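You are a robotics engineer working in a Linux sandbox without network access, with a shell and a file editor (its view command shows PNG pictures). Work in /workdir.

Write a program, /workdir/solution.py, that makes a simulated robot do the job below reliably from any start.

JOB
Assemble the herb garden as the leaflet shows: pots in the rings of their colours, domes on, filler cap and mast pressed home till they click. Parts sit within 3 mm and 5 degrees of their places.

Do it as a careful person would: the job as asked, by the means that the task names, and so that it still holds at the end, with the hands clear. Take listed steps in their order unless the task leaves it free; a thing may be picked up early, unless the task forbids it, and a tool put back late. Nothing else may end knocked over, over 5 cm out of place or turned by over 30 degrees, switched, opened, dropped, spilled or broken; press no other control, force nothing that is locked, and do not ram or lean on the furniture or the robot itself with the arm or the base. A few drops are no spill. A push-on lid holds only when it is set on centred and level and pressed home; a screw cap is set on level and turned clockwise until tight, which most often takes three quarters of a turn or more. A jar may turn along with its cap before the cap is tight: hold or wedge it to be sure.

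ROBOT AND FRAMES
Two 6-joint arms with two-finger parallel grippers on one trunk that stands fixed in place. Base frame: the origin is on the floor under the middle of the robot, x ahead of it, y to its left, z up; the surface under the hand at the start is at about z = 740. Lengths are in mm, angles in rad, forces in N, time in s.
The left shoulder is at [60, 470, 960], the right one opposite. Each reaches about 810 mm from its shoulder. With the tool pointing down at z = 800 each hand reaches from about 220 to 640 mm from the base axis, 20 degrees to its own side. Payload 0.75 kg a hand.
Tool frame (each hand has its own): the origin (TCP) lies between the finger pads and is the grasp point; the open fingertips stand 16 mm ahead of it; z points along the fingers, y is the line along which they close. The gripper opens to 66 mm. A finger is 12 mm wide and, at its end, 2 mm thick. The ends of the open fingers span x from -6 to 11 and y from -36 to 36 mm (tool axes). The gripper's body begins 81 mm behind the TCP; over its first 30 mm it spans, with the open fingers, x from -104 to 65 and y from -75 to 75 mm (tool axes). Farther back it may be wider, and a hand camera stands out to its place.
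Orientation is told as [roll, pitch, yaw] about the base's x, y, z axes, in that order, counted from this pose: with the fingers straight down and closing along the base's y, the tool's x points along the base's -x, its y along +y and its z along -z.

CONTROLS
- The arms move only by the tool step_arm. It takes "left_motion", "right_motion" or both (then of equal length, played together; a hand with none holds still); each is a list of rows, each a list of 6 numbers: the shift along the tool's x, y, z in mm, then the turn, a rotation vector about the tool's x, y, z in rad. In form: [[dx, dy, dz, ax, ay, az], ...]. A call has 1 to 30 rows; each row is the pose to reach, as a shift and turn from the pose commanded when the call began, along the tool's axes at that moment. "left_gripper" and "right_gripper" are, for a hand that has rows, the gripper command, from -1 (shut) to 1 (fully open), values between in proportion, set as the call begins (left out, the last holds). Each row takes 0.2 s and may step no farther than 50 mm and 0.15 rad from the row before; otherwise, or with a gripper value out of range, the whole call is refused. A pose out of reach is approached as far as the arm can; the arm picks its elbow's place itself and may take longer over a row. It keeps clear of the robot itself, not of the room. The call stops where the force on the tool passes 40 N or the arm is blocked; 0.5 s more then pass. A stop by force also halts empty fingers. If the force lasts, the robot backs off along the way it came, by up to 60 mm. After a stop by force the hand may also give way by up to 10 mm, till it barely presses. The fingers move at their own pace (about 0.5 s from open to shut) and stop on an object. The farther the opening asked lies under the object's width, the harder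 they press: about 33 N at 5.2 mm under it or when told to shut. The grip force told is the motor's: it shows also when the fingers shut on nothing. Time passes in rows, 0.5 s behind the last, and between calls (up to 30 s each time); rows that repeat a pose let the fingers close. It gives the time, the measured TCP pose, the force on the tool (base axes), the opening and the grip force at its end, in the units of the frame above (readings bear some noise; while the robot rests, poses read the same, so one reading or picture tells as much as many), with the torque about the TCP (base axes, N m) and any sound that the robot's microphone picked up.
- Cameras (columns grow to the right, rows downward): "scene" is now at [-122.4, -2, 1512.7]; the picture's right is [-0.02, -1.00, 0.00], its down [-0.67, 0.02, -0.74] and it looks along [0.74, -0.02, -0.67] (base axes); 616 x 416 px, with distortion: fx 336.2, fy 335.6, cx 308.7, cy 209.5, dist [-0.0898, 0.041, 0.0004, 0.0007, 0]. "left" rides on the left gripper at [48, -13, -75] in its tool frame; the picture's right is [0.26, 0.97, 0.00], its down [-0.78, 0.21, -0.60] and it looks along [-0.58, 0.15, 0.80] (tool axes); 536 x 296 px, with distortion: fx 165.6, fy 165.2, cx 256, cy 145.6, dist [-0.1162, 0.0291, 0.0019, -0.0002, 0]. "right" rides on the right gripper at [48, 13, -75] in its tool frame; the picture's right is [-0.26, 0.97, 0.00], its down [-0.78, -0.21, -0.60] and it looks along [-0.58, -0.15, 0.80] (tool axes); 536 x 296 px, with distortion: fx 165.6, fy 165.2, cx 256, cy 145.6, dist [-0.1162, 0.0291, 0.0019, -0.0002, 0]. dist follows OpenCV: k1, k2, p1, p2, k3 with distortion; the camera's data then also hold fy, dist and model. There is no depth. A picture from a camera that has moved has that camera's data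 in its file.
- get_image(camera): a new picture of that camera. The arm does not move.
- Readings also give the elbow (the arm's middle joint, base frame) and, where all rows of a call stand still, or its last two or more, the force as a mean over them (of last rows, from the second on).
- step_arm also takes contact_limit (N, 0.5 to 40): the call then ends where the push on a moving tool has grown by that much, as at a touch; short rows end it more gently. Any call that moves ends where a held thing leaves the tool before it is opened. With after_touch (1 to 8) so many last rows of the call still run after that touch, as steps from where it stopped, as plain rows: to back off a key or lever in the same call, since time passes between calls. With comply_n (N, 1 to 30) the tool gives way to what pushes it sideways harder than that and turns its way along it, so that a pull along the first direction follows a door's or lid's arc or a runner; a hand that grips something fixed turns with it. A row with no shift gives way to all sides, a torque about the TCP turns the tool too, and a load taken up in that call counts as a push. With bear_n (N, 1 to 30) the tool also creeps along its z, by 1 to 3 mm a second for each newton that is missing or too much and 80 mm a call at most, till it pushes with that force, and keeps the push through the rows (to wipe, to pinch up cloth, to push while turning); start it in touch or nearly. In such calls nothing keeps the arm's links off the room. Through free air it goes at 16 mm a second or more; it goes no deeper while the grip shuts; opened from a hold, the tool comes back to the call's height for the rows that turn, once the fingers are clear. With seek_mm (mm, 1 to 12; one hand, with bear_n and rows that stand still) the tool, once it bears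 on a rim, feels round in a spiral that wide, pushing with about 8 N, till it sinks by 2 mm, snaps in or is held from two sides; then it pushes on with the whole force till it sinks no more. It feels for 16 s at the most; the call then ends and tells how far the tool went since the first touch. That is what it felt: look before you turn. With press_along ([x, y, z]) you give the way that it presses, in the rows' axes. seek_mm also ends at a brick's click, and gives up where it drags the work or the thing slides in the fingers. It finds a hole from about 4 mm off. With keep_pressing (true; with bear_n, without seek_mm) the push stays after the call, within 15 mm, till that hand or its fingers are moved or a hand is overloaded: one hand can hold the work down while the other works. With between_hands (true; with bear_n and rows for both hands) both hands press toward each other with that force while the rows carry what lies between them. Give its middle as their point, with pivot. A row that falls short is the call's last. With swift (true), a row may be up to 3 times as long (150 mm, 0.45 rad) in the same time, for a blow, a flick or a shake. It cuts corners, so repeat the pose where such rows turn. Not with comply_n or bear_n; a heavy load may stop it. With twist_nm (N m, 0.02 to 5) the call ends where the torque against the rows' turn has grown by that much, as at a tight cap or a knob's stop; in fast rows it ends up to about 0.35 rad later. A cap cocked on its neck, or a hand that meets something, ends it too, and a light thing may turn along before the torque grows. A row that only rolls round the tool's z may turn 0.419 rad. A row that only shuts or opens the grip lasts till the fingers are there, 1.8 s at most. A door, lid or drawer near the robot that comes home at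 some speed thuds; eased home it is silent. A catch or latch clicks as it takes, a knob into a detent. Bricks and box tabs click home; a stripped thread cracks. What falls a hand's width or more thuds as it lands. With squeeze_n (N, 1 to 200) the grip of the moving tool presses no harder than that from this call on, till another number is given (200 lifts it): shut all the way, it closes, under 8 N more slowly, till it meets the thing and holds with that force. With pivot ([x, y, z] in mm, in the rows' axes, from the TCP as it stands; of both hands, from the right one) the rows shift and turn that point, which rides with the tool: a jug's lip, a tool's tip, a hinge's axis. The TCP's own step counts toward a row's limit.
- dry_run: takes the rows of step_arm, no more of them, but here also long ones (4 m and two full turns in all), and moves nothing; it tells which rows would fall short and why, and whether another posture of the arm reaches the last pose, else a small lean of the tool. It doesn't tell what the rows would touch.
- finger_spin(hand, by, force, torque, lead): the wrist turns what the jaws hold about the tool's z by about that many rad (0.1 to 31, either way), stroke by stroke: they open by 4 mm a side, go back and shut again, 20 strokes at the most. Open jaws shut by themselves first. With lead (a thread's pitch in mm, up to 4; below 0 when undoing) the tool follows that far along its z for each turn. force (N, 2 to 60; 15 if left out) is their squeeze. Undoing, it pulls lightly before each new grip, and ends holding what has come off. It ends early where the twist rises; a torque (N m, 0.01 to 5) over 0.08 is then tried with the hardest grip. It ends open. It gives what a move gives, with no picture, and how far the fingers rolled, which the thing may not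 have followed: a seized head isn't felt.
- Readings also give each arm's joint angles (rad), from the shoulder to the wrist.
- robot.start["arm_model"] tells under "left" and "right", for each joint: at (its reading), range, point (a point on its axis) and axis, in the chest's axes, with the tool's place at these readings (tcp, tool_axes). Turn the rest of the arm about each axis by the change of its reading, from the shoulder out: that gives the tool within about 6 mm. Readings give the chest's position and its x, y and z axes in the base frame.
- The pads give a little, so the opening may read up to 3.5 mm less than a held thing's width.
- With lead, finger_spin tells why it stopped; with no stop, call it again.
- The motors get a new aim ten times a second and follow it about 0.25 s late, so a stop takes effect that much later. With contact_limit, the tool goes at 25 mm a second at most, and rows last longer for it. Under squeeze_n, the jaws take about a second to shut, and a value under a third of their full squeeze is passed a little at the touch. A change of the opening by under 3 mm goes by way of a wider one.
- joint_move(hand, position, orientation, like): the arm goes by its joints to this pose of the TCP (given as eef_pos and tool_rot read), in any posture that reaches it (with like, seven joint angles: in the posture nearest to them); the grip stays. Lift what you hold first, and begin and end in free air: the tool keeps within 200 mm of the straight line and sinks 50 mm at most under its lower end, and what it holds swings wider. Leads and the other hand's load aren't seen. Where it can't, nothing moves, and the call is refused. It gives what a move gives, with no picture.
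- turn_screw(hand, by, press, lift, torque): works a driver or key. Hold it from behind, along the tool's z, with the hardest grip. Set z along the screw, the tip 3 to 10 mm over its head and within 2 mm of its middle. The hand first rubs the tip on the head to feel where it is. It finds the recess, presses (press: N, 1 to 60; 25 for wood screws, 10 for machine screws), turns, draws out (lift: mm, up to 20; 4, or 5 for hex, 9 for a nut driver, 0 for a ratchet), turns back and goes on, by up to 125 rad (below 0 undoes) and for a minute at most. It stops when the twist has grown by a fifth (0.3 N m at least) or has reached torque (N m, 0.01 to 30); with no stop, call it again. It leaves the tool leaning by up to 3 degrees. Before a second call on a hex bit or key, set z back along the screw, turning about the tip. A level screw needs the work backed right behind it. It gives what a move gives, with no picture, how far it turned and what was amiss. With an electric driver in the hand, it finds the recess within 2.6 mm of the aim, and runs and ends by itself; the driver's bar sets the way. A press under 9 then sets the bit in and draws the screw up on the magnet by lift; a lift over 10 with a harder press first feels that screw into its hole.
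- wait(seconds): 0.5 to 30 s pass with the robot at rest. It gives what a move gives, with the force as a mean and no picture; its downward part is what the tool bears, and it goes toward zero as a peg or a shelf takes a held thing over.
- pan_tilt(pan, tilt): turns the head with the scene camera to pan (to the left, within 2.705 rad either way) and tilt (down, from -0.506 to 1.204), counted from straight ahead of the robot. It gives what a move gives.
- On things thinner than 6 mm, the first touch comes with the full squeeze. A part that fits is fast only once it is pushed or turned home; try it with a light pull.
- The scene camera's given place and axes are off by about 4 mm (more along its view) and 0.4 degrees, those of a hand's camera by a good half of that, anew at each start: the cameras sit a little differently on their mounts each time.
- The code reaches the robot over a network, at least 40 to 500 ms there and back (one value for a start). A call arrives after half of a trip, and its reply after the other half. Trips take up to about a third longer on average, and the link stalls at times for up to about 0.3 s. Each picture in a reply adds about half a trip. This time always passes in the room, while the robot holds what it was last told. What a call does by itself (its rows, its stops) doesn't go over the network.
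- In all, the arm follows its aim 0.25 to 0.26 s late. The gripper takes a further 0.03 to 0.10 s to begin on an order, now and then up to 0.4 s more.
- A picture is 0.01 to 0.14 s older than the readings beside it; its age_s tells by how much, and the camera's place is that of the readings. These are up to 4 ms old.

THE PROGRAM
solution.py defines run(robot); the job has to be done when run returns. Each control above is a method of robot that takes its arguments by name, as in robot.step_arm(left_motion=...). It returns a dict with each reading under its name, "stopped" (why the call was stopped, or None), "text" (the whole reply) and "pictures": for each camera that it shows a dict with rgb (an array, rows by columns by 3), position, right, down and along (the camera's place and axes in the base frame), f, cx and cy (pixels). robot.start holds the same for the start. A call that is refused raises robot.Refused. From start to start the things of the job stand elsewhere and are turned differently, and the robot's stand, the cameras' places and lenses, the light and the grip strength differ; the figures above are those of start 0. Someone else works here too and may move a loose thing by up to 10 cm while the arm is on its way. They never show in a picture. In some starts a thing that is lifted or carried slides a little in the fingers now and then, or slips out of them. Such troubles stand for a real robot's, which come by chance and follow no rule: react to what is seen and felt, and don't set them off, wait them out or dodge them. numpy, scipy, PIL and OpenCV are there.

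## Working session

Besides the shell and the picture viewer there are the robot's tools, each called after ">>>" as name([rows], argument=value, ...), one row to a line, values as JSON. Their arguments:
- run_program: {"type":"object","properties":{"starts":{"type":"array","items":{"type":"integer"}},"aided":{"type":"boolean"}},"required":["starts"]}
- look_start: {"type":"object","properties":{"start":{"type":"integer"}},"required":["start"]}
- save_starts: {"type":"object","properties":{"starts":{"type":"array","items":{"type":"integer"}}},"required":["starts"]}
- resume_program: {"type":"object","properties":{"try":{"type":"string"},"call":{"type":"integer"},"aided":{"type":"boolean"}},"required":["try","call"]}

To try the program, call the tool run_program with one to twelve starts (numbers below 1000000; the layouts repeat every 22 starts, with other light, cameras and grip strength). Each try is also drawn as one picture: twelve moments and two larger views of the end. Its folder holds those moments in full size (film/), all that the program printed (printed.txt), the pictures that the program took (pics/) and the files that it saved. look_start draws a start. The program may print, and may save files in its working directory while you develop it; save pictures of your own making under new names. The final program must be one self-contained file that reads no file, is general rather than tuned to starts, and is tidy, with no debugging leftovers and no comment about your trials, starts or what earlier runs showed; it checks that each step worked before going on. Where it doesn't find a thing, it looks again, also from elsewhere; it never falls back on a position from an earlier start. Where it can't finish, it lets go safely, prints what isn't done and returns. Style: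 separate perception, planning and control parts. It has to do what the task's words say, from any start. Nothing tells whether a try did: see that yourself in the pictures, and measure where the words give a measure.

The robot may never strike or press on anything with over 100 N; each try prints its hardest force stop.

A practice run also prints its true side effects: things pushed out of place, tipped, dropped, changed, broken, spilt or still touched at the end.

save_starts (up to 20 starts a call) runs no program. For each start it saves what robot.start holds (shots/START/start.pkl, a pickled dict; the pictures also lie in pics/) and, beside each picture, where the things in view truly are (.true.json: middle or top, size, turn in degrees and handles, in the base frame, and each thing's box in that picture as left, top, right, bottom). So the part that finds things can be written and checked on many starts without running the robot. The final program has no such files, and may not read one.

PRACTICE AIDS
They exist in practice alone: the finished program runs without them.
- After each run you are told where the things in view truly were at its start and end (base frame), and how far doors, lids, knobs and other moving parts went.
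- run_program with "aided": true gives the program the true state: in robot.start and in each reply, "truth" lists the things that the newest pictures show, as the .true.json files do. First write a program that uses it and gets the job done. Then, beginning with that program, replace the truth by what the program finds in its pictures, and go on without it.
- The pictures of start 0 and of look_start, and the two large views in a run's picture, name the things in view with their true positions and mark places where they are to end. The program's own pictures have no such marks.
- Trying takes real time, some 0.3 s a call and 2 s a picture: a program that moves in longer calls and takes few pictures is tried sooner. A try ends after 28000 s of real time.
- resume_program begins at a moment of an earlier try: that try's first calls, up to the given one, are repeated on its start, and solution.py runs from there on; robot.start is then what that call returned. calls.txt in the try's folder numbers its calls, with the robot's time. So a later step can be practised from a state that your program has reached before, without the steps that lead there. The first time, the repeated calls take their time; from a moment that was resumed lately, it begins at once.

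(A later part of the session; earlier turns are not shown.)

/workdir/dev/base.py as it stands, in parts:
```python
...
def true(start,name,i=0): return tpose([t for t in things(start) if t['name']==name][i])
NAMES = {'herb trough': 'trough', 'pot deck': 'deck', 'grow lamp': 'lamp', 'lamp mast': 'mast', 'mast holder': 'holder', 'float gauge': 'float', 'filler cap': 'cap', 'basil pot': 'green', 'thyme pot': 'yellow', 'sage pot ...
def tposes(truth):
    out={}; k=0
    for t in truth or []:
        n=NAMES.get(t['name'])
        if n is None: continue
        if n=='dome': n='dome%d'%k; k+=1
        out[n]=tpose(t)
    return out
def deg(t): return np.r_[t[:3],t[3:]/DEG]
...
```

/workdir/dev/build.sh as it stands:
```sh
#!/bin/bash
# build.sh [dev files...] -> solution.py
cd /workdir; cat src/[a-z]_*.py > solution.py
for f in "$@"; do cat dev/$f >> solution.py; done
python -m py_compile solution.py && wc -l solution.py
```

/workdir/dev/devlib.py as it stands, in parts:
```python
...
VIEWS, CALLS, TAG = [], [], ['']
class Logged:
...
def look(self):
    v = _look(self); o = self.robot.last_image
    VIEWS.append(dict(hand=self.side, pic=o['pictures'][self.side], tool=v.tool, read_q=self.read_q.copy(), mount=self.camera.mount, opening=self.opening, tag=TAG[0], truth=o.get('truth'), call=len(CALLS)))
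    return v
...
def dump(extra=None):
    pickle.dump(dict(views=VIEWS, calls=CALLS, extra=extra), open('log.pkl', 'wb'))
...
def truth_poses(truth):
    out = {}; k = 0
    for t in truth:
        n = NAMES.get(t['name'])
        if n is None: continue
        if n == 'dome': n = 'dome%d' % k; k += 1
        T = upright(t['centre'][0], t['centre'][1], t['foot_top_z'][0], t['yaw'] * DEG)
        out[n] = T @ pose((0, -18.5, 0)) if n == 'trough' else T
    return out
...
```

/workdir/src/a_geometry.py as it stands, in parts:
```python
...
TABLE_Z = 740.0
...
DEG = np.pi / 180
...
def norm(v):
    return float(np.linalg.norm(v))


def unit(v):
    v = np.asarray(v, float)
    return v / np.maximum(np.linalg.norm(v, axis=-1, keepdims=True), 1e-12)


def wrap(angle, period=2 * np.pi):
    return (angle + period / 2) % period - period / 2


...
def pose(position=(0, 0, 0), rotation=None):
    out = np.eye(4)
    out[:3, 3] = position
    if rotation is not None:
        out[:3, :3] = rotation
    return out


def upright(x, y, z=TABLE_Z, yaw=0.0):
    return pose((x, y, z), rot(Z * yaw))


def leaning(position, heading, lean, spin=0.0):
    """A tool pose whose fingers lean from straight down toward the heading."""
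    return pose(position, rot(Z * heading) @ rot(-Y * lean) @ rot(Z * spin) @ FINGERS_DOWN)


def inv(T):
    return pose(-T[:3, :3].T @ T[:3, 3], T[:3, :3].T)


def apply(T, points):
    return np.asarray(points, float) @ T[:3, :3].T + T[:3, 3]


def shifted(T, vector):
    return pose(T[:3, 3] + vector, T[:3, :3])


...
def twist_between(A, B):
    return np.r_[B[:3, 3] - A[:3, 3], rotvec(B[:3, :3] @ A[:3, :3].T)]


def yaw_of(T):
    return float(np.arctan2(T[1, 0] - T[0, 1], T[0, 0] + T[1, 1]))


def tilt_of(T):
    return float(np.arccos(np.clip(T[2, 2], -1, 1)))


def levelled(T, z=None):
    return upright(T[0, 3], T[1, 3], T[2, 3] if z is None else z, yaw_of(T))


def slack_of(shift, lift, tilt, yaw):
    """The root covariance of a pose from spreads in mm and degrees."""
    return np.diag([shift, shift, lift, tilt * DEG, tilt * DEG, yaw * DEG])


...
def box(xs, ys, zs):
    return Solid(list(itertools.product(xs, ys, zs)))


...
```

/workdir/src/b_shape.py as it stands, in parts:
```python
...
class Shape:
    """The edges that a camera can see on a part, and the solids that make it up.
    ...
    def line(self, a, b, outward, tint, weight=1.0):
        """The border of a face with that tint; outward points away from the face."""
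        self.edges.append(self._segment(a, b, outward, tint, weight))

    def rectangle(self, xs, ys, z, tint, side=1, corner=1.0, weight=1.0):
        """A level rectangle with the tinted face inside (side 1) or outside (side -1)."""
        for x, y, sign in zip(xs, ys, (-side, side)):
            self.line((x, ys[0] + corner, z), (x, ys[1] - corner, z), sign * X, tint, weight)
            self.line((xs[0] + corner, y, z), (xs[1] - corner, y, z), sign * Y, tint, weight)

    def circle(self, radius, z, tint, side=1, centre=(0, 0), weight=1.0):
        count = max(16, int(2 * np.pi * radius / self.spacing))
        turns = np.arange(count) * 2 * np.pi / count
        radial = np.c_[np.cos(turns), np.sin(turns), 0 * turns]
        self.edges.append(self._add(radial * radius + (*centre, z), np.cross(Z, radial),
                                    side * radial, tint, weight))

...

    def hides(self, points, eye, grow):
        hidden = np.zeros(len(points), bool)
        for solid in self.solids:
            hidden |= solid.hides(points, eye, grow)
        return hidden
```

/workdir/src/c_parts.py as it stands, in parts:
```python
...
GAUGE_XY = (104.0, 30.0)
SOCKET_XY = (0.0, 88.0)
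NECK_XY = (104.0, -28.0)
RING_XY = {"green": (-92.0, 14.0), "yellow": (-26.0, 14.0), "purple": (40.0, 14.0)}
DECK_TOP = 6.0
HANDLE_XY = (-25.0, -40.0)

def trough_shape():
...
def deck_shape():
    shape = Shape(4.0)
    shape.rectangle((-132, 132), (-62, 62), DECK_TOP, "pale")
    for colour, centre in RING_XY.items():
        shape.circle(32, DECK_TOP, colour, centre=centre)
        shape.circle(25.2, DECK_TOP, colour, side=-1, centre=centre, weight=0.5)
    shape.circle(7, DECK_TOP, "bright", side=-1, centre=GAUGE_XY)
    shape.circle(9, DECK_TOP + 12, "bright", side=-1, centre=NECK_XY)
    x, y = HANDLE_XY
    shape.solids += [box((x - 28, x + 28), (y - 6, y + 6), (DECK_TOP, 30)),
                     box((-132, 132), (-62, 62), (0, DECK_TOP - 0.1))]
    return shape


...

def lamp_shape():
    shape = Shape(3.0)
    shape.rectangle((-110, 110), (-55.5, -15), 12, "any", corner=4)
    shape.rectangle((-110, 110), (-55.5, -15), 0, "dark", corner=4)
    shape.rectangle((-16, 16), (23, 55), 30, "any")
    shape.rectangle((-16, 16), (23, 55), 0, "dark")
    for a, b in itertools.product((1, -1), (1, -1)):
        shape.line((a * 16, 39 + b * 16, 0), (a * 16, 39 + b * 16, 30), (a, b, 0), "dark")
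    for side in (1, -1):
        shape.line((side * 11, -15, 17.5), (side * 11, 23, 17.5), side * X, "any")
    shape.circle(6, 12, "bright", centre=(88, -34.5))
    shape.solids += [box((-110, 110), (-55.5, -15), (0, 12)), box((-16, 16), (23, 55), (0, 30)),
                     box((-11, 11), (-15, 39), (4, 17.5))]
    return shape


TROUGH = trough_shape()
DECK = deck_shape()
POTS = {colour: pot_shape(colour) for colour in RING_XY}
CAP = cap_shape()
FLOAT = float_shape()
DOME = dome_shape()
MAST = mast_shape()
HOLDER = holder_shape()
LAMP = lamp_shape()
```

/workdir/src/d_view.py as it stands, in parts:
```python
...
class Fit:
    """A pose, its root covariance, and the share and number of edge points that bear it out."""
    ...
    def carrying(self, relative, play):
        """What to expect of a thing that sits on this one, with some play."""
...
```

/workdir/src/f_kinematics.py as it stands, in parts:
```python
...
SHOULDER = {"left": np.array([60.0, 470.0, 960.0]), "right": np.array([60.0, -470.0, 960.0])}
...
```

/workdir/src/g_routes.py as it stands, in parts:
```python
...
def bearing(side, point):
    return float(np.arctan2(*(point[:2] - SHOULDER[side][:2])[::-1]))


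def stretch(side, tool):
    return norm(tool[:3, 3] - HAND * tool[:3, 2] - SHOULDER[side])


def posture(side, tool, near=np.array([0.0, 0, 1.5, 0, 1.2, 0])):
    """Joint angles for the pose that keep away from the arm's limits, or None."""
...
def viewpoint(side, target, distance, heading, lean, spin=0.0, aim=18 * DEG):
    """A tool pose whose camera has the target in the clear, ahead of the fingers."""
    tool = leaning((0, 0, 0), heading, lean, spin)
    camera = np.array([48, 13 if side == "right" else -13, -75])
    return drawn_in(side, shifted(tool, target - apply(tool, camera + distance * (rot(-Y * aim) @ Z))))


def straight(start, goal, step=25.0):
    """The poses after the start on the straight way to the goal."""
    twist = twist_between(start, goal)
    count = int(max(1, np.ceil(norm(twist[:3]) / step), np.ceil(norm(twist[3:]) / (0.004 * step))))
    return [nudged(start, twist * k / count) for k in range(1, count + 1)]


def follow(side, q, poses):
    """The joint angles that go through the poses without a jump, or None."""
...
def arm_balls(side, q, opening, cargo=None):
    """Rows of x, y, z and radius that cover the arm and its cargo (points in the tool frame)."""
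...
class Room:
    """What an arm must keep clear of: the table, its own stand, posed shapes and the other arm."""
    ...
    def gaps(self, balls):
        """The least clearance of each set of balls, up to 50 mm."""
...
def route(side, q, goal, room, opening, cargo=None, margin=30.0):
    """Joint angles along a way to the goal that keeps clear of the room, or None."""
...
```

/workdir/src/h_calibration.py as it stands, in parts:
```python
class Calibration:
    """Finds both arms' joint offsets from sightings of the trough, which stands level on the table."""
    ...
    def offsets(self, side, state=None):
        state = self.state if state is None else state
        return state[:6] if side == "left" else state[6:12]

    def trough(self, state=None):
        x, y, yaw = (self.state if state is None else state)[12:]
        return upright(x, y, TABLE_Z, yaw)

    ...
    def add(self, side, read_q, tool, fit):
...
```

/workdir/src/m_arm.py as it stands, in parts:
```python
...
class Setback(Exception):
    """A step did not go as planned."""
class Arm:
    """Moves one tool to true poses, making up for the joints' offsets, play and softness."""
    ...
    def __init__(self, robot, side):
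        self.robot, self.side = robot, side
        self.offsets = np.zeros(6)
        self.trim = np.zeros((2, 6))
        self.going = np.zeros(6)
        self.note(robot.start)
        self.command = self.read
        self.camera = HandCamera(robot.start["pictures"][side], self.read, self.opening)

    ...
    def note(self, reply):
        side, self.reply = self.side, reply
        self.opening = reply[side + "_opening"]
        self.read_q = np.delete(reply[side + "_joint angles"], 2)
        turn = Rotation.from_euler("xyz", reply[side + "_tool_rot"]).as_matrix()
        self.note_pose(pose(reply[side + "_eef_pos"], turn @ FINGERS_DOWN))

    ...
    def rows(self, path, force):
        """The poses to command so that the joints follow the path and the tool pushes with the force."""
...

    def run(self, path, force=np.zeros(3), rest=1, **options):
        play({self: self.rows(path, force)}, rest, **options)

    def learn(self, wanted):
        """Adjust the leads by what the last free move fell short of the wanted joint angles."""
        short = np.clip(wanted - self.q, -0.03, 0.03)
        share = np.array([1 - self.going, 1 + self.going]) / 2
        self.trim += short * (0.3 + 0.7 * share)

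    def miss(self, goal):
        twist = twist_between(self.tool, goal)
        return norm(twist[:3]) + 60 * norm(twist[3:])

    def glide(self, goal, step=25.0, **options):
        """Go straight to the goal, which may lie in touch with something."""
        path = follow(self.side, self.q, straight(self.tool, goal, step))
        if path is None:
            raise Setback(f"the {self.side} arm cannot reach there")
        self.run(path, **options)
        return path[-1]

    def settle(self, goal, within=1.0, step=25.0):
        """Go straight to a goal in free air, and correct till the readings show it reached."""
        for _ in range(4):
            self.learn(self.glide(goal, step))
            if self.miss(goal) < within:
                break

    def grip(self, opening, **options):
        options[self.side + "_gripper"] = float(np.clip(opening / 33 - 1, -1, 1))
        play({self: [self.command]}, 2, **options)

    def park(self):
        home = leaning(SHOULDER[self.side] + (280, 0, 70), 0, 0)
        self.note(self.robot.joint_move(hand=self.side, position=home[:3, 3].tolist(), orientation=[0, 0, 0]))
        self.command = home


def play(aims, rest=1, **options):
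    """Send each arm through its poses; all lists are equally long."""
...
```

View /workdir/m.png

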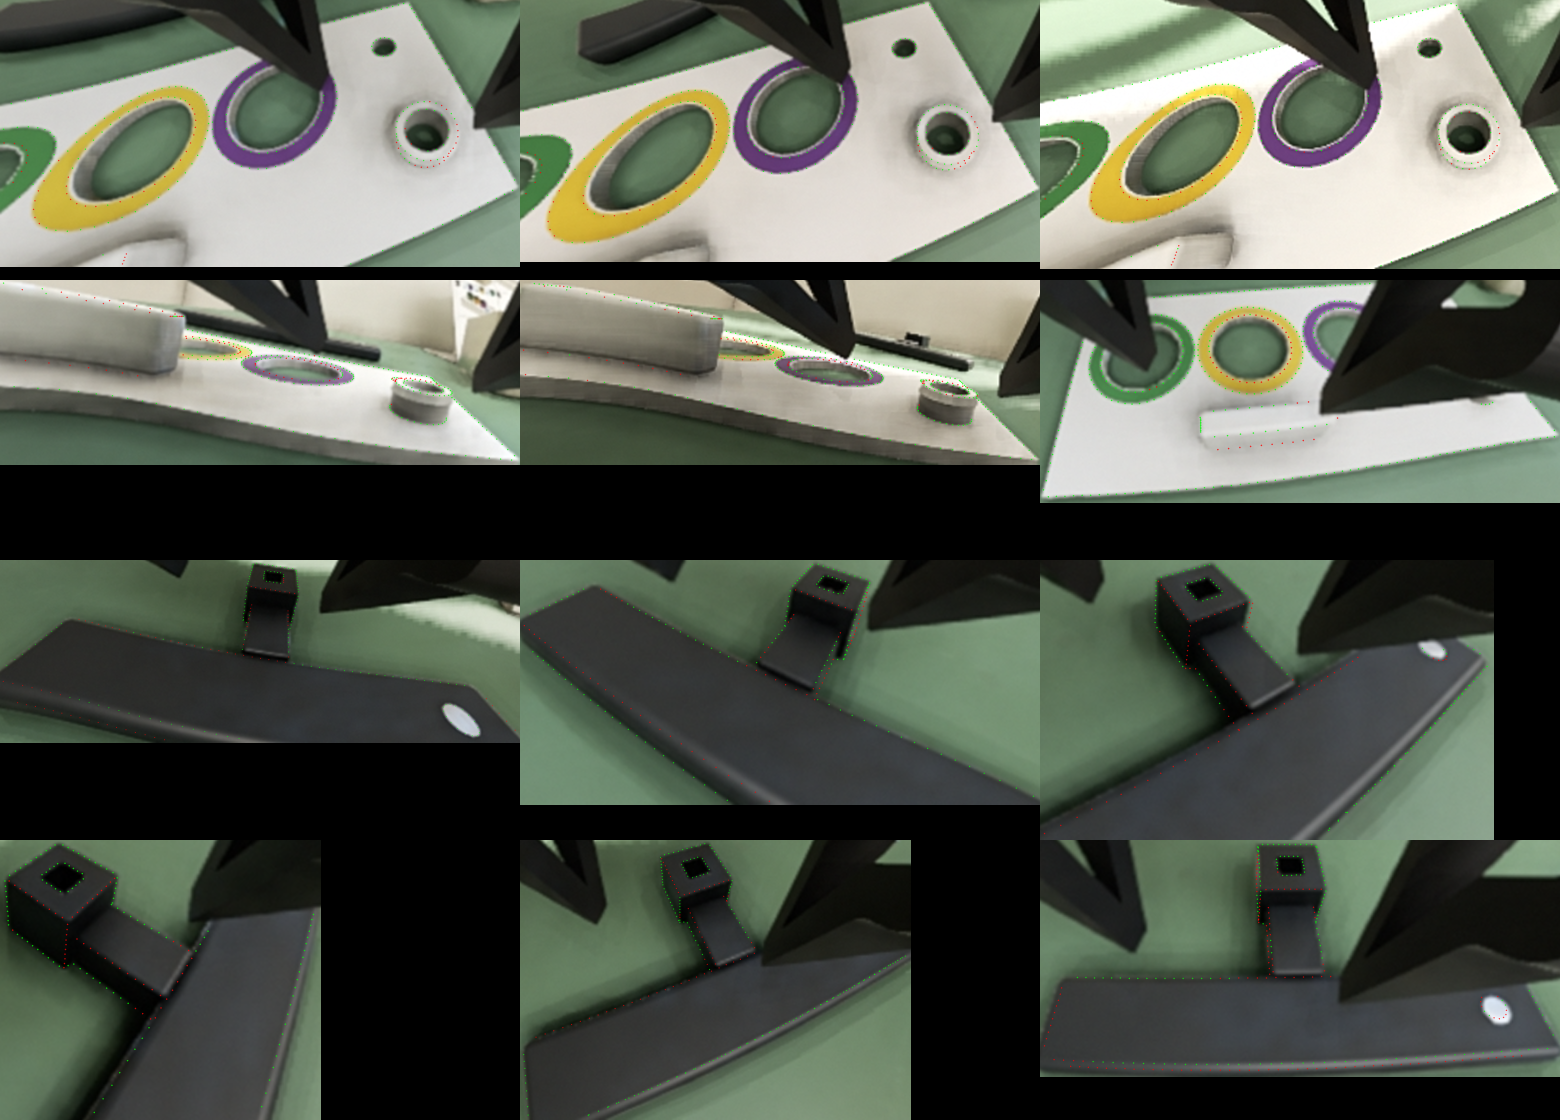

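```bash
cd /workdir/src; python - <<'E'
s=open('c_parts.py').read()
s=s.replace("HANDLE_XY = (-25.0, -40.0)","HANDLE_XY = (-26.0, -40.0)")
s=s.replace("box((x - 28, x + 28), (y - 6, y + 6), (DECK_TOP, 30)),","box((x - 30, x + 30), (y - 6, y + 6), (DECK_TOP, 30)),")
a=s.index('def lamp_shape'); b=s.index('TROUGH = trough_shape()')
s=s[:a]+'''def lamp_shape():
    shape = Shape(3.0)
    for z in (0.7, 15.4):
        shape.rectangle((-109.3, 109.3), (-54.8, -16.6), z, "dark", corner=4)
    for z in (0, 30):
        shape.rectangle((-16, 16), (23.5, 55.5), z, "dark", weight=2)
    for a, b in itertools.product((1, -1), (1, -1)):
        shape.line((a * 16, 39.5 + b * 16, 0), (a * 16, 39.5 + b * 16, 30), (a, b, 0), "dark", weight=2)
    for side, z in itertools.product((1, -1), (0.3, 17.3)):
        shape.line((side * 11.8, -15, z), (side * 11.8, 23, z), side * X, "dark")
    shape.circle(5.9, 16.2, "bright", centre=(87.5, -35.5))
    shape.solids += [box((-109.3, 109.3), (-54.8, -16.6), (0.7, 15.4)), box((-16, 16), (23.5, 55.5), (0, 30)),
                     box((-11.8, 11.8), (-17, 24), (0.3, 17.3))]
    return shape


'''+s[b:]
s+='''
PINCH = np.array([3.0, 0, 9.0])


def grips_at(point, leans, heading=0.0):
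    """Tool poses that pinch at the point, one for each lean (degrees), the best first."""
    return [leaning(point, heading, lean * DEG) @ pose(-PINCH) for lean in leans]


class Part:
    """How a part is held and where it goes.

    It looks the same after a turn by 1 / folds, sits at `seat` on its base,
    and first meets the base when it is `entry` above that seat.
    """

    def __init__(self, shape, hand, width, grips, folds, base, seat, entry):
        self.shape, self.hand, self.width, self.grips = shape, hand, width, grips
        self.turns = [upright(0, 0, 0, 2 * np.pi * k / folds) for k in range(folds)]
        self.base, self.seat, self.entry = base, pose(seat), entry


ROUND = 24
PARTS = {
    "float": Part(FLOAT, "right", 10, grips_at((0, 0, 70), (20, 30, 10, 40, 50)), ROUND,
                  "trough", (*GAUGE_XY, 4), 18),
    "deck": Part(DECK, "left", 12, grips_at((*HANDLE_XY, 18), (15, 25, 5, 35)), 1, "trough", (0, 0, 66), 20),
    "cap": Part(CAP, "right", 36, grips_at((0, 0, 12), (15, 25, 5, 35, 45)), ROUND, "deck", (*NECK_XY, 6), 12),
    **{colour + " pot": Part(POTS[colour], "right", 55, grips_at((0, 0, 51), (25, 35, 15, 45, 5)), ROUND,
                             "deck", (*xy, -34), 40) for colour, xy in RING_XY.items()},
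    **{colour + " dome": Part(DOME, "right", 45, grips_at((0, 0, 22), (25, 35, 15, 45, 5)), ROUND,
                              colour + " pot", (0, 0, 46), 25) for colour in RING_XY},
    "mast": Part(MAST, "right", 16, grips_at((0, 0, 170), (45, 40, 50)), 4, "trough", (*SOCKET_XY, 30), 42),
    "lamp": Part(LAMP, "left", 24, grips_at((0, 4, 11), (45, 40, 50), np.pi / 2), 1, "mast", (0, -39.5, 205), 25),
}
SHAPES = {"trough": TROUGH, "holder": HOLDER, **{name: part.shape for name, part in PARTS.items()}}
'''
open('c_parts.py','w').write(s)
s=open('b_shape.py').read()
s=s.replace('''    def hides(self, points, eye, grow):
        hidden''','''    def hull_points(self):
        """Points on the solids, close enough together to test for contact."""
        points = [solid.points for solid in self.solids]
        for solid in self.solids:
            points += [np.linspace(a, b, int(norm(b - a) / 15) + 2)
                       for a, b in itertools.combinations(solid.points, 2)
                       if len(solid.points) == 8 and np.count_nonzero(a - b) == 1]
        return np.unique(np.vstack(points), axis=0)

    def hides(self, points, eye, grow):
        hidden''')
open('b_shape.py','w').write(s)
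E
cat > e_layout.py <<'E'


class Layout:
    """Where each thing is believed to be, and which parts are fitted."""

    TOOL_SLACK = slack_of(2.0, 2.0, 0.7, 0.7)
    PLAY = slack_of(0.7, 0.3, 0.3, 0.3)

    def __init__(self):
        self.where = {}
        self.fitted = []

    def things(self, *without):
        return [(SHAPES[name], T) for name, T in self.where.items() if name not in without]

    def seat(self, name):
        return self.where[PARTS[name].base] @ PARTS[name].seat

    def put(self, name, T):
        """Note a thing's pose; the fitted parts move with the trough."""
        if name == "trough":
            for rider in self.fitted:
                self.where[rider] = T @ inv(self.where[name]) @ self.where[rider]
        self.where[name] = T

    def expected(self, view, name, doubt):
        return Fit(view.tool, self.TOOL_SLACK).carrying(inv(view.tool) @ self.where[name],
                                                        slack_of(doubt, 0.1, 0.1, doubt / 3))

    def fit(self, view, name, prior, screens=()):
        view.screens = self.things(name) + list(screens)
        return locate([view], SHAPES[name], prior)

    def sight(self, view, name, doubt=2.0, screens=()):
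        """Find a thing in a hand's picture, with the help of what it sits on; doubt is in mm."""
        prior = self.expected(view, name, doubt)
        if name in self.fitted:
            base = PARTS[name].base
            prior = self.sight(view, base, doubt, screens).carrying(
                inv(self.where[base]) @ self.where[name], self.PLAY)
        fit = self.fit(view, name, prior, screens)
        return fit if fit.support > 0.35 and fit.count > 20 else prior
E
cat > i_choices.py <<'E'


def backed(tool, distance):
    """The pose on the way in to a grip, which runs between straight down and along the fingers."""
    return shifted(tool, distance * unit(Z - tool[:3, 2]))


def lifted(tool, height):
    return shifted(tool, Z * height)


def effort(side, poses, room, opening):
    """How awkward the poses are for the arm; infinite if one is out of reach or touches something."""
    postures = [posture(side, poses[0])]
    if postures[0] is None or follow(side, postures[0], straight(poses[0], poses[-1])) is None:
        return np.inf
    postures += [posture(side, tool, postures[0]) for tool in poses[1:]]
    if any(q is None for q in postures):
        return np.inf
    gap = room.gaps([arm_balls(side, q, opening) for q in postures]).min()
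    q = postures[0]
    strain = (max(max(stretch(side, tool) for tool in poses) - 540, 0) / 25) ** 2
    return np.inf if gap < 0.5 else strain + 8 * np.exp(-gap / 4) + 0.4 * (q[3] ** 2 + q[5] ** 2) + 0.1 / q[4] ** 2


def easiest(options, cost):
    """The least cost and the option that has it."""
    costs = [cost(option) for option in options]
    return min(costs), options[int(np.argmin(costs))]


def taking_effort(side, tool, room, opening):
    return effort(side, [tool, lifted(tool, 45), backed(tool, 20), backed(tool, 45), backed(tool, 70)], room, opening)


def best_turn(part, seat, held, room):
    """The effort and the turn of the part with which it is best set on its seat."""
    def cost(turn):
        tool = seat @ turn @ inv(held)
        return effort(part.hand, [tool, backed(tool, 20), backed(tool, 50), lifted(tool, part.entry + 30)],
                      room, part.width + 8)

    return easiest(part.turns, cost)


def best_grip(part, lies, seat, room):
    """The effort and the tool's pose in the part's frame that serve best both to take it and to set it."""
    plans = []
    for rank, grip in enumerate(part.grips):
        taking, turn = easiest(part.turns, lambda t: taking_effort(part.hand, lies @ t @ grip, room, part.width + 12))
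        plans.append((0.4 * rank + taking + best_turn(part, seat, inv(grip), room)[0], turn @ grip))
        if plans[-1][0] < 0.4 * rank + 1.0:
            break
    return min(plans, key=lambda plan: plan[0])
E
cat > p_job.py <<'E'


class Job:
    """The steps of the assembly."""

    def __init__(self, robot):
        self.robot = robot
        self.arms = {side: Arm(robot, side) for side in SHOULDER}
        self.layout = Layout()

    def other(self, arm):
        return self.arms["left" if arm.side == "right" else "right"]

    def room(self, arm, *without):
        other = self.other(arm)
        return Room(self.layout.things(*without), arm_balls(other.side, other.q, other.opening))

    def travel(self, arm, goal, cargo=None, opening=None):
        widest = max(arm.opening, opening or 0)
        path = route(arm.side, arm.q, goal, self.room(arm), widest, cargo)
        if path is None:
            raise Setback(f"no clear way for the {arm.side} arm")
        arm.run(path, opening=opening)
        arm.learn(path[-1])

    def go_home(self, arm):
        if norm((arm.tool - arm.home)[:3, 3]) > 40:
            self.travel(arm, arm.home, opening=66)

    # ---- calibration

    def calibrate(self):
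        calibration = Calibration(self.layout.where["trough"])
        middle = apply(self.layout.where["trough"], (0, 0, 50))
        for arm in self.arms.values():
            for turn, lean, spin in ((0, 25, 0), (-25, 35, -35), (25, 35, 35), (10, 15, -40), (-10, 15, 40)):
                heading = bearing(arm.side, middle) + turn * DEG
                self.travel(arm, viewpoint(arm.side, middle, 240, heading, lean * DEG, spin * DEG))
                view = arm.look()
                fit = self.layout.fit(view, "trough", calibration.expected(arm.side, arm.read_q))
                if fit.support > 0.62:
                    calibration.add(arm.side, arm.read_q, view.tool, fit)
                for each in self.arms.values():
                    each.offsets = calibration.offsets(each.side)
            self.go_home(arm)
        self.layout.put("trough", calibration.trough())

    # ---- taking a part

    def close_in(self, arm, name, grip, opening):
        """Bring the open fingers round a thing, steering by the hand's camera; gives its pose."""
        self.travel(arm, backed(self.layout.where[name] @ grip, 70), opening=opening)
        doubt = 7.0
        for distance in (22, 0, 0, 0):
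            fit = self.layout.sight(arm.look(), name, doubt)
            if fit.support < 0.45:
                raise Setback(f"the {name} is not where it was")
            self.layout.put(name, levelled(fit.T, self.layout.where[name][2, 3]))
            goal, doubt = backed(fit.T @ grip, distance), 1.5
            if arm.miss(goal) < 2.2:
                break
            arm.learn(arm.glide(goal, 15))
        return fit.T

    def take(self, name):
        """Grip the part and lift it; gives its pose in the tool's frame."""
        part, arm = PARTS[name], self.arms[PARTS[name].hand]
        cost, grip = best_grip(part, self.layout.where[name], self.layout.seat(name), self.room(arm, name))
        if cost == np.inf:
            raise Setback(f"no way to hold the {name}")
        lies = self.close_in(arm, name, grip, min(part.width + 24, 66))
        held = inv(arm.tool) @ lies
        held[1, 3] -= (held @ grip)[1, 3]
        arm.grip(0)
        if abs(arm.opening - part.width) > 5:
            raise Setback(f"the fingers did not close on the {name}")
        del self.layout.where[name]
        arm.glide(lifted(arm.tool, 45), 10)
        return self.in_hand(arm, arm.look(), name, held)

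    def in_hand(self, arm, view, name, held):
        """Find the held part again, in case it has moved in the fingers."""
        view.screens = []
        fit = locate([view], SHAPES[name], Fit(arm.tool @ held, slack_of(1.5, 1.5, 1.5, 1.5)))
        return inv(arm.tool) @ fit.T

    # ---- fitting a part

    def measure(self, arm, name, held):
        """The seat's pose as the camera sees it, and the part's pose in the tool's frame."""
        view, part = arm.look(), PARTS[name]
        held = self.in_hand(arm, view, name, held)
        base = self.layout.sight(view, part.base, 4.0, [(part.shape, arm.tool @ held)])
        return base.T @ part.seat, held

    def fit_in(self, name, held):
        part, arm = PARTS[name], self.arms[PARTS[name].hand]
        cost, turn = best_turn(part, self.layout.seat(name), held, self.room(arm))
        self.travel(arm, lifted(self.layout.seat(name), part.entry + 30) @ turn @ inv(held),
                    apply(held, part.shape.hull_points()))

        def over(height):
            return seat @ pose(Z * height) @ turn @ inv(held)

        def offset():
            return (inv(seat) @ arm.tool @ held)[:3, 3]

        seat, held = self.measure(arm, name, held)
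        for _ in range(4):
            for height in (12, 5, 3, 3):
                arm.learn(arm.glide(over(part.entry + height), 8))
                seat, held = self.measure(arm, name, held)
                if height < 6 and norm(offset()[:2]) < 1.0:
                    break
            arm.glide(over(-4), 4)
            seat, held = self.measure(arm, name, held)
            if offset()[2] > 2:
                arm.wiggle(over(-4))
                seat, held = self.measure(arm, name, held)
            if offset()[2] < self.DEPTH.get(name, 2):
                break
        if name in ("cap", "mast"):
            for newtons in (6, 12, 18, 24):
                arm.glide(over(0), force=-Z * newtons, rest=2)
                seat, held = self.measure(arm, name, held)
                if "click" in arm.reply["text"]:
                    break
            arm.glide(arm.tool)
        arm.grip(part.width + 10)
        self.layout.where[name] = self.layout.seat(name)
        self.layout.fitted.append(name)
        arm.glide(backed(arm.tool, 50), 12)
        self.layout.sight(arm.look(), name)

    DEPTH = {"cap": 9, "float": 6}

    # ---- the trough

    def draw_trough_near(self):
        start = self.layout.where["trough"]
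        goal = upright(415, -15, TABLE_Z, -np.pi / 2)
        grips = {}
        for arm, sign in zip(self.arms.values(), (-1, 1)):
            room = self.room(arm, "trough")
            options = [grip for y in (-25, -40, -10) for grip in grips_at((133.5 * sign, y, 62), (15, 25, 35, 45), np.pi / 2)]
            grips[arm] = easiest(options, lambda g: sum(taking_effort(arm.side, T @ g, room, 34) for T in (start, goal)))[1]
            self.close_in(arm, "trough", grips[arm], 34)
        for arm in grips:
            arm.grip(0)
        start = self.layout.where["trough"]
        way = straight(start, goal, 8)
        pull = 8 * unit((goal - start)[:3, 3])
        holds = {arm: inv(start) @ arm.tool for arm in grips}
        play({arm: arm.rows(follow(arm.side, arm.q, [T @ hold for T in way]), pull) for arm, hold in holds.items()})
        play({arm: arm.rows([arm.q], 0 * pull) for arm in grips})
        ends = [arm.tool @ inv(hold) for arm, hold in holds.items()]
        self.layout.put("trough", levelled(sum(ends) / 2, TABLE_Z))
        for arm in grips:
            arm.grip(30)
        for arm in grips:
            arm.glide(backed(arm.tool, 70), 15)
        self.layout.put("trough", levelled(self.layout.sight(arm.look(), "trough", 5).T, TABLE_Z))
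E
python - <<'E'
s=open('m_arm.py').read()
s=s.replace('''    def run(self, path, force=np.zeros(3), rest=1, **options):
        play({self: self.rows(path, force)}, rest, **options)
''','''    def run(self, path, force=np.zeros(3), rest=1, opening=None):
        fingers = {} if opening is None else {self.side + "_gripper": opening / 33 - 1}
        play({self: self.rows(path, force)}, rest, **fingers)
''')
s=s.replace("self.trim += short * (0.3 + 0.7 * share)","self.trim += short * (0.3 + 0.7 * share) * (0.4, 0.7, 0.5, 0.15, 0.2, 0.15)")
a=s.index('    def settle('); b=s.index('    def grip(')
s=s[:a]+'''    def wiggle(self, goal, radius=4.0):
        """Circle round a goal that lies a little beyond what the held part rests on."""
        turns = np.arange(1, 25) * np.pi / 4
        spiral = [shifted(goal, radius * min(a / 14, 1) * np.array([np.cos(a), np.sin(a), 0])) for a in turns]
        self.run(follow(self.side, self.q, spiral + [goal]))

'''+s[b:]
s=s.replace('''        home = leaning(SHOULDER[self.side] + (280, 0, 70), 0, 0)
        self.note(self.robot.joint_move(hand=self.side, position=home[:3, 3].tolist(), orientation=[0, 0, 0]))
        self.command = home''','''        self.note(self.robot.joint_move(hand=self.side, position=self.home[:3, 3].tolist(), orientation=[0, 0, 0]))
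        self.command = self.home''')
s=s.replace("        self.offsets = np.zeros(6)\n","        self.home = leaning(SHOULDER[side] + (280, 0, 70), 0, 0)\n        self.offsets = np.zeros(6)\n")
open('m_arm.py','w').write(s)
E
cd ../dev; python - <<'E'
s=open('devlib.py').read()
s=s.replace("'basil pot': 'green', 'thyme pot': 'yellow', 'sage pot': 'purple'","'basil pot': 'green pot', 'thyme pot': 'yellow pot', 'sage pot': 'purple pot'")
s=s.replace("n = 'dome%d' % k; k += 1","n = list(RING_XY)[k] + ' dome'; k += 1")
s+='''
def wrap_print(cls, name, fn):
    old = getattr(cls, name)
    def new(self, *a, **k):
        r = old(self, *a, **k); fn(self, r, *a, **k); return r
    setattr(cls, name, new)
FITS = []
_locate = locate
def locate(views, shape, prior):
    f = _locate(views, shape, prior); n = [k for k, s in SHAPES.items() if s is shape]
    if n and VIEWS:
        VIEWS[-1].setdefault('fits', []).append((n[0], f.T, f.support, f.count, prior.T)); FITS.append('%s %.2f/%d' % (n[0], f.support, f.count))
    return f
def fits():
    s = ' | '.join(FITS); FITS.clear(); return s
def _m(self, r, arm, name, held):
    seat, h = r[:2]; rel = inv(seat) @ arm.tool @ h
    print('  v%d off' % (len(VIEWS) - 1), rel[:3, 3], 'rot', np.array([rel[0, 2], rel[1, 2], wrap(yaw_of(rel), 2 * np.pi / len(PARTS[name].turns))]) / DEG, 'F', arm.reply[arm.side + '_contact_force'], fits())
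wrap_print(Job, 'measure', _m)
wrap_print(Job, 'close_in', lambda self, r, arm, name, grip, op: print('  v%d close_in' % (len(VIEWS) - 1), name, deg(twist_between(r @ grip, arm.tool)), 'lean %.0f' % (np.arccos(-arm.tool[2, 2]) / DEG), fits()))
wrap_print(Job, 'take', lambda self, r, name: print('  v%d took' % (len(VIEWS) - 1), name, 'opening', self.arms[PARTS[name].hand].opening, 'tilt %.1f' % (tilt_of(self.arms[PARTS[name].hand].tool @ r) / DEG), fits()))
wrap_print(Job, 'calibrate', lambda self, r: print('cal', [a.offsets / DEG for a in self.arms.values()], fits()))
wrap_print(Arm, 'wiggle', lambda self, r, *a, **k: print('  wiggled'))
def report(job):
    o = job.robot.get_image(camera='scene'); W = truth_poses(o['truth']); T = W['trough']
    return {t['name']: (apply(inv(T), t['centre']).round(1).tolist(), t['foot_top_z'][0] - 740, t['tilt']) for t in o['truth'] if norm(apply(inv(T), t['centre'])[:2]) < 135}
'''
open('devlib.py','w').write(s)
s=open('base.py').read()
s=s.replace("'basil pot': 'green', 'thyme pot': 'yellow', 'sage pot': 'purple'","'basil pot': 'green pot', 'thyme pot': 'yellow pot', 'sage pot': 'purple pot'")
s=s.replace("n='dome%d'%k; k+=1","n=list(RING_XY)[k]+' dome'; k+=1")
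open('base.py','w').write(s)
E
cat > e7.py <<'E'
def run(robot):
    robot = Logged(robot)
    try: explore(robot)
    except Exception: traceback.print_exc(file=sys.stdout)
    dump()
def explore(robot):
    job = Job(robot)
    for a in job.arms.values(): a.park()
    robot.pan_tilt(pan=0.0, tilt=0.8)
    def survey():
        for n, T in truth_poses(robot.get_image(camera='scene')['truth']).items():
            if n not in job.layout.fitted and not (n.endswith('dome') and n in job.layout.where or n.endswith('dome') and job.layout.fitted): job.layout.put(n, T)
    survey(); TAG[0] = 'cal'; job.calibrate()
    for name in ['float', 'drag', 'deck', 'cap', 'green pot', 'yellow pot', 'purple pot', 'green dome', 'yellow dome', 'purple dome']:
        TAG[0] = name; print('==', name, job.arms['left'].reply['time_s'], job.arms['right'].reply['time_s']); survey()
        if name == 'drag': job.draw_trough_near(); print(job.layout.where['trough'][:2, 3], yaw_of(job.layout.where['trough']) / DEG)
        else: job.fit_in(name, job.take(name))
        print(fits())
        for a in job.arms.values(): job.go_home(a)
        print(report(job))
E
cat > plan1.py <<'E'
from base import *
import time
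for s in range(22):
    lay=Layout(); lay.where=tposes(things(s))
    home={h:arm_balls(h,posture(h,leaning(SHOULDER[h]+(280,0,70),0,0)),66) for h in SHOULDER}
    out=[]; t=time.time()
    for n,p in PARTS.items():
        if n=='deck': lay.put('trough',upright(415,-15,740,-np.pi/2))
        if n in lay.where:
            c,g=best_grip(p,lay.where[n],lay.seat(n),Room(lay.things(n),home['left' if p.hand=='right' else 'right']))
            out.append('%s %.1f/%d'%(n[:1]+n.split()[-1][:3],c,round(np.arccos(-g[2,2])/DEG)))
        lay.where[n]=lay.seat(n); lay.fitted.append(n)
    print(s,' '.join(out),'%.0fs'%(time.time()-t))
E
python plan1.py
```

```text
0 fflo 1.4/20 ddec 3.3/15 ccap 5.8/5 gpot 8.6/35 ypot 5.4/25 ppot 5.3/15 gdom 4.5/35 ydom 2.3/25 pdom 2.3/25 mmas 4.0/45 llam inf/45 12s
1 fflo 3.5/30 ddec 3.4/15 ccap 5.9/5 gpot 8.6/35 ypot 5.2/25 ppot 5.0/15 gdom 4.5/35 ydom 2.9/25 pdom 2.6/15 mmas 3.9/45 llam inf/45 12s
2 fflo 1.3/20 ddec 3.0/15 ccap 6.0/5 gpot 8.6/35 ypot 5.4/25 ppot 5.1/15 gdom 4.8/35 ydom 2.1/25 pdom 2.4/25 mmas 4.0/45 llam inf/45 13s
3 fflo 3.4/30 ddec 3.6/15 ccap 5.7/5 gpot 8.5/35 ypot 5.4/25 ppot 5.1/15 gdom 4.5/35 ydom 2.1/25 pdom 2.4/25 mmas 4.1/45 llam inf/45 12s
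4 fflo 1.9/20 ddec 2.8/15 ccap 6.2/5 gpot 8.7/35 ypot 5.4/25 ppot 5.2/15 gdom 4.5/35 ydom 2.1/25 pdom 2.7/15 mmas 4.0/45 llam inf/45 13s
5 fflo 1.3/20 ddec 3.2/15 ccap 5.9/5 gpot 8.5/35 ypot 5.3/25 ppot 5.3/15 gdom 4.6/35 ydom 2.3/25 pdom 2.3/25 mmas 4.0/45 llam inf/45 13s
6 fflo 1.2/20 ddec 3.1/15 ccap 5.8/5 gpot 8.5/35 ypot 5.1/25 ppot 5.0/15 gdom 4.7/45 ydom 2.3/25 pdom 2.4/25 mmas 3.6/45 llam inf/45 12s
7 fflo 2.2/20 ddec 3.3/15 ccap 5.8/5 gpot 8.4/35 ypot 5.2/25 ppot 5.3/15 gdom 4.8/35 ydom 2.2/25 pdom 3.1/25 mmas 4.0/45 llam inf/45 11s
8 fflo 2.3/20 ddec 3.6/15 ccap 5.8/5 gpot 8.5/35 ypot 5.3/25 ppot 5.3/15 gdom 4.8/35 ydom 2.1/25 pdom 2.3/25 mmas 4.0/45 llam inf/45 12s
9 fflo 1.6/20 ddec 3.2/15 ccap 5.8/5 gpot 8.1/35 ypot 5.2/25 ppot 5.4/15 gdom 4.7/35 ydom 2.4/25 pdom 2.2/25 mmas 3.8/45 llam inf/45 12s
10 fflo 3.4/30 ddec 3.2/15 ccap 5.8/5 gpot 8.5/35 ypot 5.3/25 ppot 5.1/15 gdom 4.7/35 ydom 2.2/25 pdom 4.1/35 mmas 5.0/50 llam inf/45 12s
11 fflo 4.6/30 ddec 3.5/15 ccap 5.7/5 gpot 8.4/35 ypot 5.3/25 ppot 5.1/15 gdom 4.4/35 ydom 3.5/35 pdom 2.2/25 mmas 4.0/45 llam inf/45 12s
12 fflo 1.3/20 ddec 3.2/15 ccap 5.9/5 gpot 8.0/35 ypot 5.4/25 ppot 5.3/15 gdom 4.7/35 ydom 2.5/25 pdom 2.4/25 mmas 4.0/45 llam inf/45 13s
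13 fflo 1.2/20 ddec 3.2/15 ccap 5.9/5 gpot 8.5/35 ypot 5.4/25 ppot 5.2/15 gdom 4.4/35 ydom 3.2/35 pdom 2.6/15 mmas 4.1/45 llam inf/45 12s
14 fflo 1.3/20 ddec 3.1/15 ccap 5.8/5 gpot 8.6/35 ypot 5.3/25 ppot 5.3/15 gdom 4.9/35 ydom 2.4/25 pdom 2.3/25 mmas 4.0/45 llam inf/45 12s
15 fflo 2.3/20 ddec 3.0/15 ccap 5.8/5 gpot 8.7/35 ypot 5.4/25 ppot 5.3/15 gdom 4.9/35 ydom 2.2/25 pdom 2.2/25 mmas 3.9/45 llam inf/45 12s
16 fflo 1.5/10 ddec 3.3/15 ccap 5.7/5 gpot 8.5/35 ypot 5.3/25 ppot 5.1/15 gdom 4.7/35 ydom 2.2/25 pdom 3.2/25 mmas 3.9/45 llam inf/45 10s
17 fflo 1.7/20 ddec 3.2/15 ccap 5.8/5 gpot 8.5/35 ypot 5.4/25 ppot 5.0/15 gdom 4.6/35 ydom 2.1/25 pdom 2.6/15 mmas 4.1/45 llam inf/45 13s
18 fflo 1.4/20 ddec 3.4/15 ccap 5.8/5 gpot 8.4/35 ypot 5.1/25 ppot 5.1/15 gdom 4.4/35 ydom 2.1/25 pdom 2.7/15 mmas 4.0/50 llam inf/45 12s
19 fflo 1.2/20 ddec 3.4/15 ccap 5.9/5 gpot 8.2/35 ypot 5.2/25 ppot 5.3/15 gdom 4.8/35 ydom 3.4/25 pdom 2.5/25 mmas 3.9/45 llam inf/45 12s
20 fflo 2.1/20 ddec 3.2/15 ccap 5.8/5 gpot 8.5/35 ypot 5.4/25 ppot 5.1/15 gdom 4.6/35 ydom 2.2/25 pdom 2.2/25 mmas 4.1/45 llam inf/45 12s
21 fflo 1.5/20 ddec 3.3/15 ccap 5.8/5 gpot 8.6/35 ypot 5.2/25 ppot 5.5/5 gdom 4.5/35 ydom 3.3/35 pdom 2.2/25 mmas 4.0/45 llam inf/45 12s
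```

```bash
cd /workdir/dev; ./build.sh devlib.py e7.py
```

```text
1366 solution.py
```

>>> run_program(starts=[10,13], aided=true)

```text
start 10: the program ran to its end; ended at 310 s after 136 calls; force stops 1, the hardest at 49 N; side effects: hg deck is still touched; hg cap is still touched; picture: runs/012_start10/film.png
truly, at the start (base frame, mm): herb trough middle [590.0, -9.0, 776.0], turned -100.0 degrees; float gauge middle [354.0, -183.0, 781.0], turned -127.0 degrees; pot deck middle [477.0, 318.0, 755.0], turned -89.0 degrees; basil pot middle [406.0, -414.0, 777.0], turned -70.0 degrees; seedling dome middle [547.0, -450.0, 761.0], turned -116.0 degrees; thyme pot middle [552.0, -273.0, 777.0], turned -72.0 degrees; seedling dome middle [635.0, -325.0, 761.0], turned -98.0 degrees; sage pot middle [462.0, -327.0, 777.0], turned -96.0 degrees; seedling dome middle [730.0, -373.0, 761.0], turned -95.0 degrees; grow lamp middle [645.0, 340.0, 755.0], turned -88.0 degrees; filler cap middle [527.0, -360.0, 748.0], turned -91.0 degrees; lamp mast middle [663.0, -224.0, 863.0], turned -110.0 degrees; mast holder middle [663.0, -224.0, 760.0], turned -110.0 degrees
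truly, at the end (base frame, mm): herb trough middle [418.0, -13.0, 776.0], turned -90.0 degrees; pot deck middle [399.0, -14.0, 817.0], turned -90.0 degrees; basil pot middle [406.0, -414.0, 777.0], turned -70.0 degrees; seedling dome middle [547.0, -450.0, 761.0], turned -116.0 degrees; thyme pot middle [552.0, -273.0, 777.0], turned -72.0 degrees; seedling dome middle [635.0, -325.0, 761.0], turned -98.0 degrees; sage pot middle [462.0, -327.0, 777.0], turned -96.0 degrees; seedling dome middle [730.0, -373.0, 761.0], turned -95.0 degrees; grow lamp middle [645.0, 340.0, 755.0], turned -88.0 degrees; filler cap middle [371.0, -118.0, 817.0], turned -62.0 degrees; lamp mast middle [663.0, -224.0, 863.0], turned -110.0 degrees; mast holder middle [663.0, -224.0, 760.0], turned -110.0 degrees
2.7
  v51 close_in cap [ 1.25 -0.21  0.14 -0.12 -0.33 -0.33] lean 5 cap 0.91/88 | cap 0.83/80 | cap 0.90/86 | cap 0.92/88
  v52 took cap opening 33.9 tilt 0.3 cap 0.96/67
  v53 off [-2.26  1.04 42.92] rot [ 0.53  1.93 -0.48] F [-2.9, -4.1, -0.4] cap 0.88/61 | trough 0.73/194 | deck 0.13/9
  v54 off [ 2.12 -1.47 19.75] rot [ 0.03 -1.5   0.19] F [1.3, 0.4, 1.5] cap 0.86/59 | trough 0.70/155 | deck 0.51/31
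  v55 off [ 1.28 -0.43 15.18] rot [ 0.25 -0.18 -0.25] F [-4.2, -3.5, 0.7] cap 0.84/58 | trough 0.68/141 | deck 0.33/37
  v56 off [ 0.14  0.85 14.16] rot [-0.03 -0.08  0.12] F [-3.2, -4.2, 0.8] cap 0.87/60 | trough 0.72/160 | deck 0.21/27
  v57 off [-1.18  2.   -0.23] rot [-0.26 -0.73  0.26] F [0.7, 0.0, 5.4] cap 0.88/61 | trough 0.92/205 | deck 0.57/49
   [130 step_arm] None ['heard: snap']
  v58 off [-0.3   1.09 -0.24] rot [-0.02 -0.15 -0.  ] F [8.8, 10.5, 5.6] cap 0.93/65 | trough 0.91/199 | deck 0.52/44
  v59 off [-0.29  1.1  -0.12] rot [ 0.06 -0.29 -0.05] F [13.1, 15.1, 15.7] cap 0.91/63 | trough 0.90/171 | deck 0.62/51
  v60 off [-0.29  1.18 -0.37] rot [ 0.17 -0.18  0.2 ] F [15.7, 17.5, 27.1] cap 0.87/60 | trough 0.90/170 | deck 0.57/50
   [136 step_arm] stopped in row 3 (right hand): the force on the tool passed its limit at 49 N (the readings are from after the stop); the commanded pose is now the measured one ['heard: pop', 'stops so far: 1, the hardest at 49 N', 'stopped in row 3 (right hand): the force on the tool passed its limit at 49 N (the readings are from after the stop); the commanded pose is now the measured one']
Traceback (most recent call last):
  File "solution.py", line 1349, in run
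    try: explore(robot)
         ~~~~~~~^^^^^^^
  File "solution.py", line 1363, in explore
    else: job.fit_in(name, job.take(name))
          ~~~~~~~~~~^^^^^^^^^^^^^^^^^^^^^^
  File "solution.py", line 1243, in fit_in
    arm.glide(over(0), force=-Z * newtons, rest=2)
    ~~~~~~~~~^^^^^^^^^^^^^^^^^^^^^^^^^^^^^^^^^^^^^
  File "solution.py", line 1080, in glide
    self.run(path, **options)
    ~~~~~~~~^^^^^^^^^^^^^^^^^
  File "solution.py", line 1063, in run
    play({self: self.rows(path, force)}, rest, **fingers)
    ~~~~^^^^^^^^^^^^^^^^^^^^^^^^^^^^^^^^^^^^^^^^^^^^^^^^^
  File "solution.py", line 1119, in play
    raise Setback(reply["stopped"] or "a pose was out of reach")
<run_path>.Setback: stopped in row 3 (right hand): the force on the tool passed its limit at 49 N (the readings are from after the stop); the commanded pose is now the measured one

start 13: the program ran to its end; ended at 268 s after 135 calls; force stops 1, the hardest at 43 N; side effects: hg cap is still touched; picture: runs/012_start13/film.png
truly, at the start (base frame, mm): herb trough middle [507.0, -27.0, 776.0], turned -120.0 degrees; float gauge middle [454.0, -234.0, 781.0], turned -95.0 degrees; pot deck middle [443.0, 314.0, 755.0], turned -83.0 degrees; basil pot middle [346.0, -282.0, 777.0], turned -124.0 degrees; seedling dome middle [448.0, -476.0, 761.0], turned -103.0 degrees; thyme pot middle [528.0, -243.0, 777.0], turned -100.0 degrees; seedling dome middle [714.0, -361.0, 761.0], turned -110.0 degrees; sage pot middle [442.0, -306.0, 777.0], turned -59.0 degrees; seedling dome middle [551.0, -428.0, 761.0], turned -122.0 degrees; grow lamp middle [628.0, 347.0, 755.0], turned -72.0 degrees; filler cap middle [457.0, -390.0, 748.0], turned -83.0 degrees; lamp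 mast middle [628.0, -261.0, 863.0], turned -95.0 degrees; mast holder middle [628.0, -261.0, 760.0], turned -95.0 degrees
truly, at the end (base frame, mm): herb trough middle [417.0, -14.0, 776.0], turned -92.0 degrees; pot deck middle [399.0, -17.0, 823.0], turned -92.0 degrees; basil pot middle [346.0, -282.0, 777.0], turned -124.0 degrees; seedling dome middle [448.0, -476.0, 761.0], turned -103.0 degrees; thyme pot middle [528.0, -243.0, 777.0], turned -100.0 degrees; seedling dome middle [714.0, -361.0, 761.0], turned -110.0 degrees; sage pot middle [442.0, -306.0, 777.0], turned -59.0 degrees; seedling dome middle [551.0, -428.0, 761.0], turned -122.0 degrees; grow lamp middle [628.0, 347.0, 755.0], turned -72.0 degrees; filler cap middle [370.0, -119.0, 836.0], turned -48.0 degrees; lamp mast middle [628.0, -261.0, 863.0], turned -95.0 degrees; mast holder middle [628.0, -261.0, 760.0], turned -95.0 degrees
71 22.62] rot [-3.    0.67 -0.03] F [-2.5, 2.8, -0.3] deck 0.83/146 | trough 1.00/54
  v46 off [5.89 4.18 4.33] rot [ 0.27 -2.16 -1.34] F [2.1, -2.5, 4.9] deck 0.34/59 | trough 0.61/43
  wiggled
  v47 off [4.62 5.35 1.11] rot [ 2.05 -3.64 -0.91] F [9.9, -12.0, -2.7] deck 0.38/62 | trough 0.62/52
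trough 0.48/46 | deck 0.26/58
{'herb trough': ([0.0, 18.5, 36.0], 0.0, 0), 'float gauge': ([104.7, 30.2, 51.0], 10.0, 0), 'pot deck': ([1.8, -4.5, 85.0], 10.0, 34)}
== cap 239.0 189.1
  v53 close_in cap [-1.24 -0.18  0.25 -0.18  0.11 -0.06] lean 5 cap 0.92/88 | cap 0.87/84 | cap 0.90/87
  v54 took cap opening 35.0 tilt 0.2 cap 0.96/66
  v55 off [ 2.33  2.03 40.5 ] rot [-0.46  0.54 -0.31] F [-3.3, -4.6, -0.7] cap 0.90/62 | trough 0.66/166 | deck 0.04/4
  v56 off [ 0.25  2.19 28.11] rot [ 0.11  0.28 -0.19] F [1.3, 0.2, 4.9] cap 0.84/57 | trough 0.62/151 | deck 0.06/5
  v57 off [ 1.43  3.42 18.77] rot [ 0.   -0.19 -0.26] F [1.3, 0.0, 6.2] cap 0.57/40 | trough 0.63/151 | deck 0.05/5
  v58 off [ 1.16  3.65 17.64] rot [ 0.2   0.03 -0.22] F [1.5, -2.8, 10.8] cap 0.63/45 | trough 0.61/147 | deck 0.05/5
  v59 off [ 1.53  3.56 17.4 ] rot [-0.51  0.28  0.08] F [3.2, -1.2, 10.8] cap 0.64/43 | trough 0.62/146 | deck 0.09/8
   [135 step_arm] stopped in row 7 (right hand): the force on the tool passed its limit at 43 N (the readings are from after the stop); the commanded pose is now the measured one ['stops so far: 1, the hardest at 43 N', 'stopped in row 7 (right hand): the force on the tool passed its limit at 43 N (the readings are from after the stop); the commanded pose is now the measured one']
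Traceback (most recent call last):
  File "solution.py", line 1349, in run
    try: explore(robot)
         ~~~~~~~^^^^^^^
  File "solution.py", line 1363, in explore
    else: job.fit_in(name, job.take(name))
          ~~~~~~~~~~^^^^^^^^^^^^^^^^^^^^^^
  File "solution.py", line 1234, in fit_in
    arm.glide(over(-4), 4)
    ~~~~~~~~~^^^^^^^^^^^^^
  File "solution.py", line 1080, in glide
    self.run(path, **options)
    ~~~~~~~~^^^^^^^^^^^^^^^^^
  File "solution.py", line 1063, in run
    play({self: self.rows(path, force)}, rest, **fingers)
    ~~~~^^^^^^^^^^^^^^^^^^^^^^^^^^^^^^^^^^^^^^^^^^^^^^^^^
  File "solution.py", line 1119, in play
    raise Setback(reply["stopped"] or "a pose was out of reach")
<run_path>.Setback: stopped in row 7 (right hand): the force on the tool passed its limit at 43 N (the readings are from after the stop); the commanded pose is now the measured one
```

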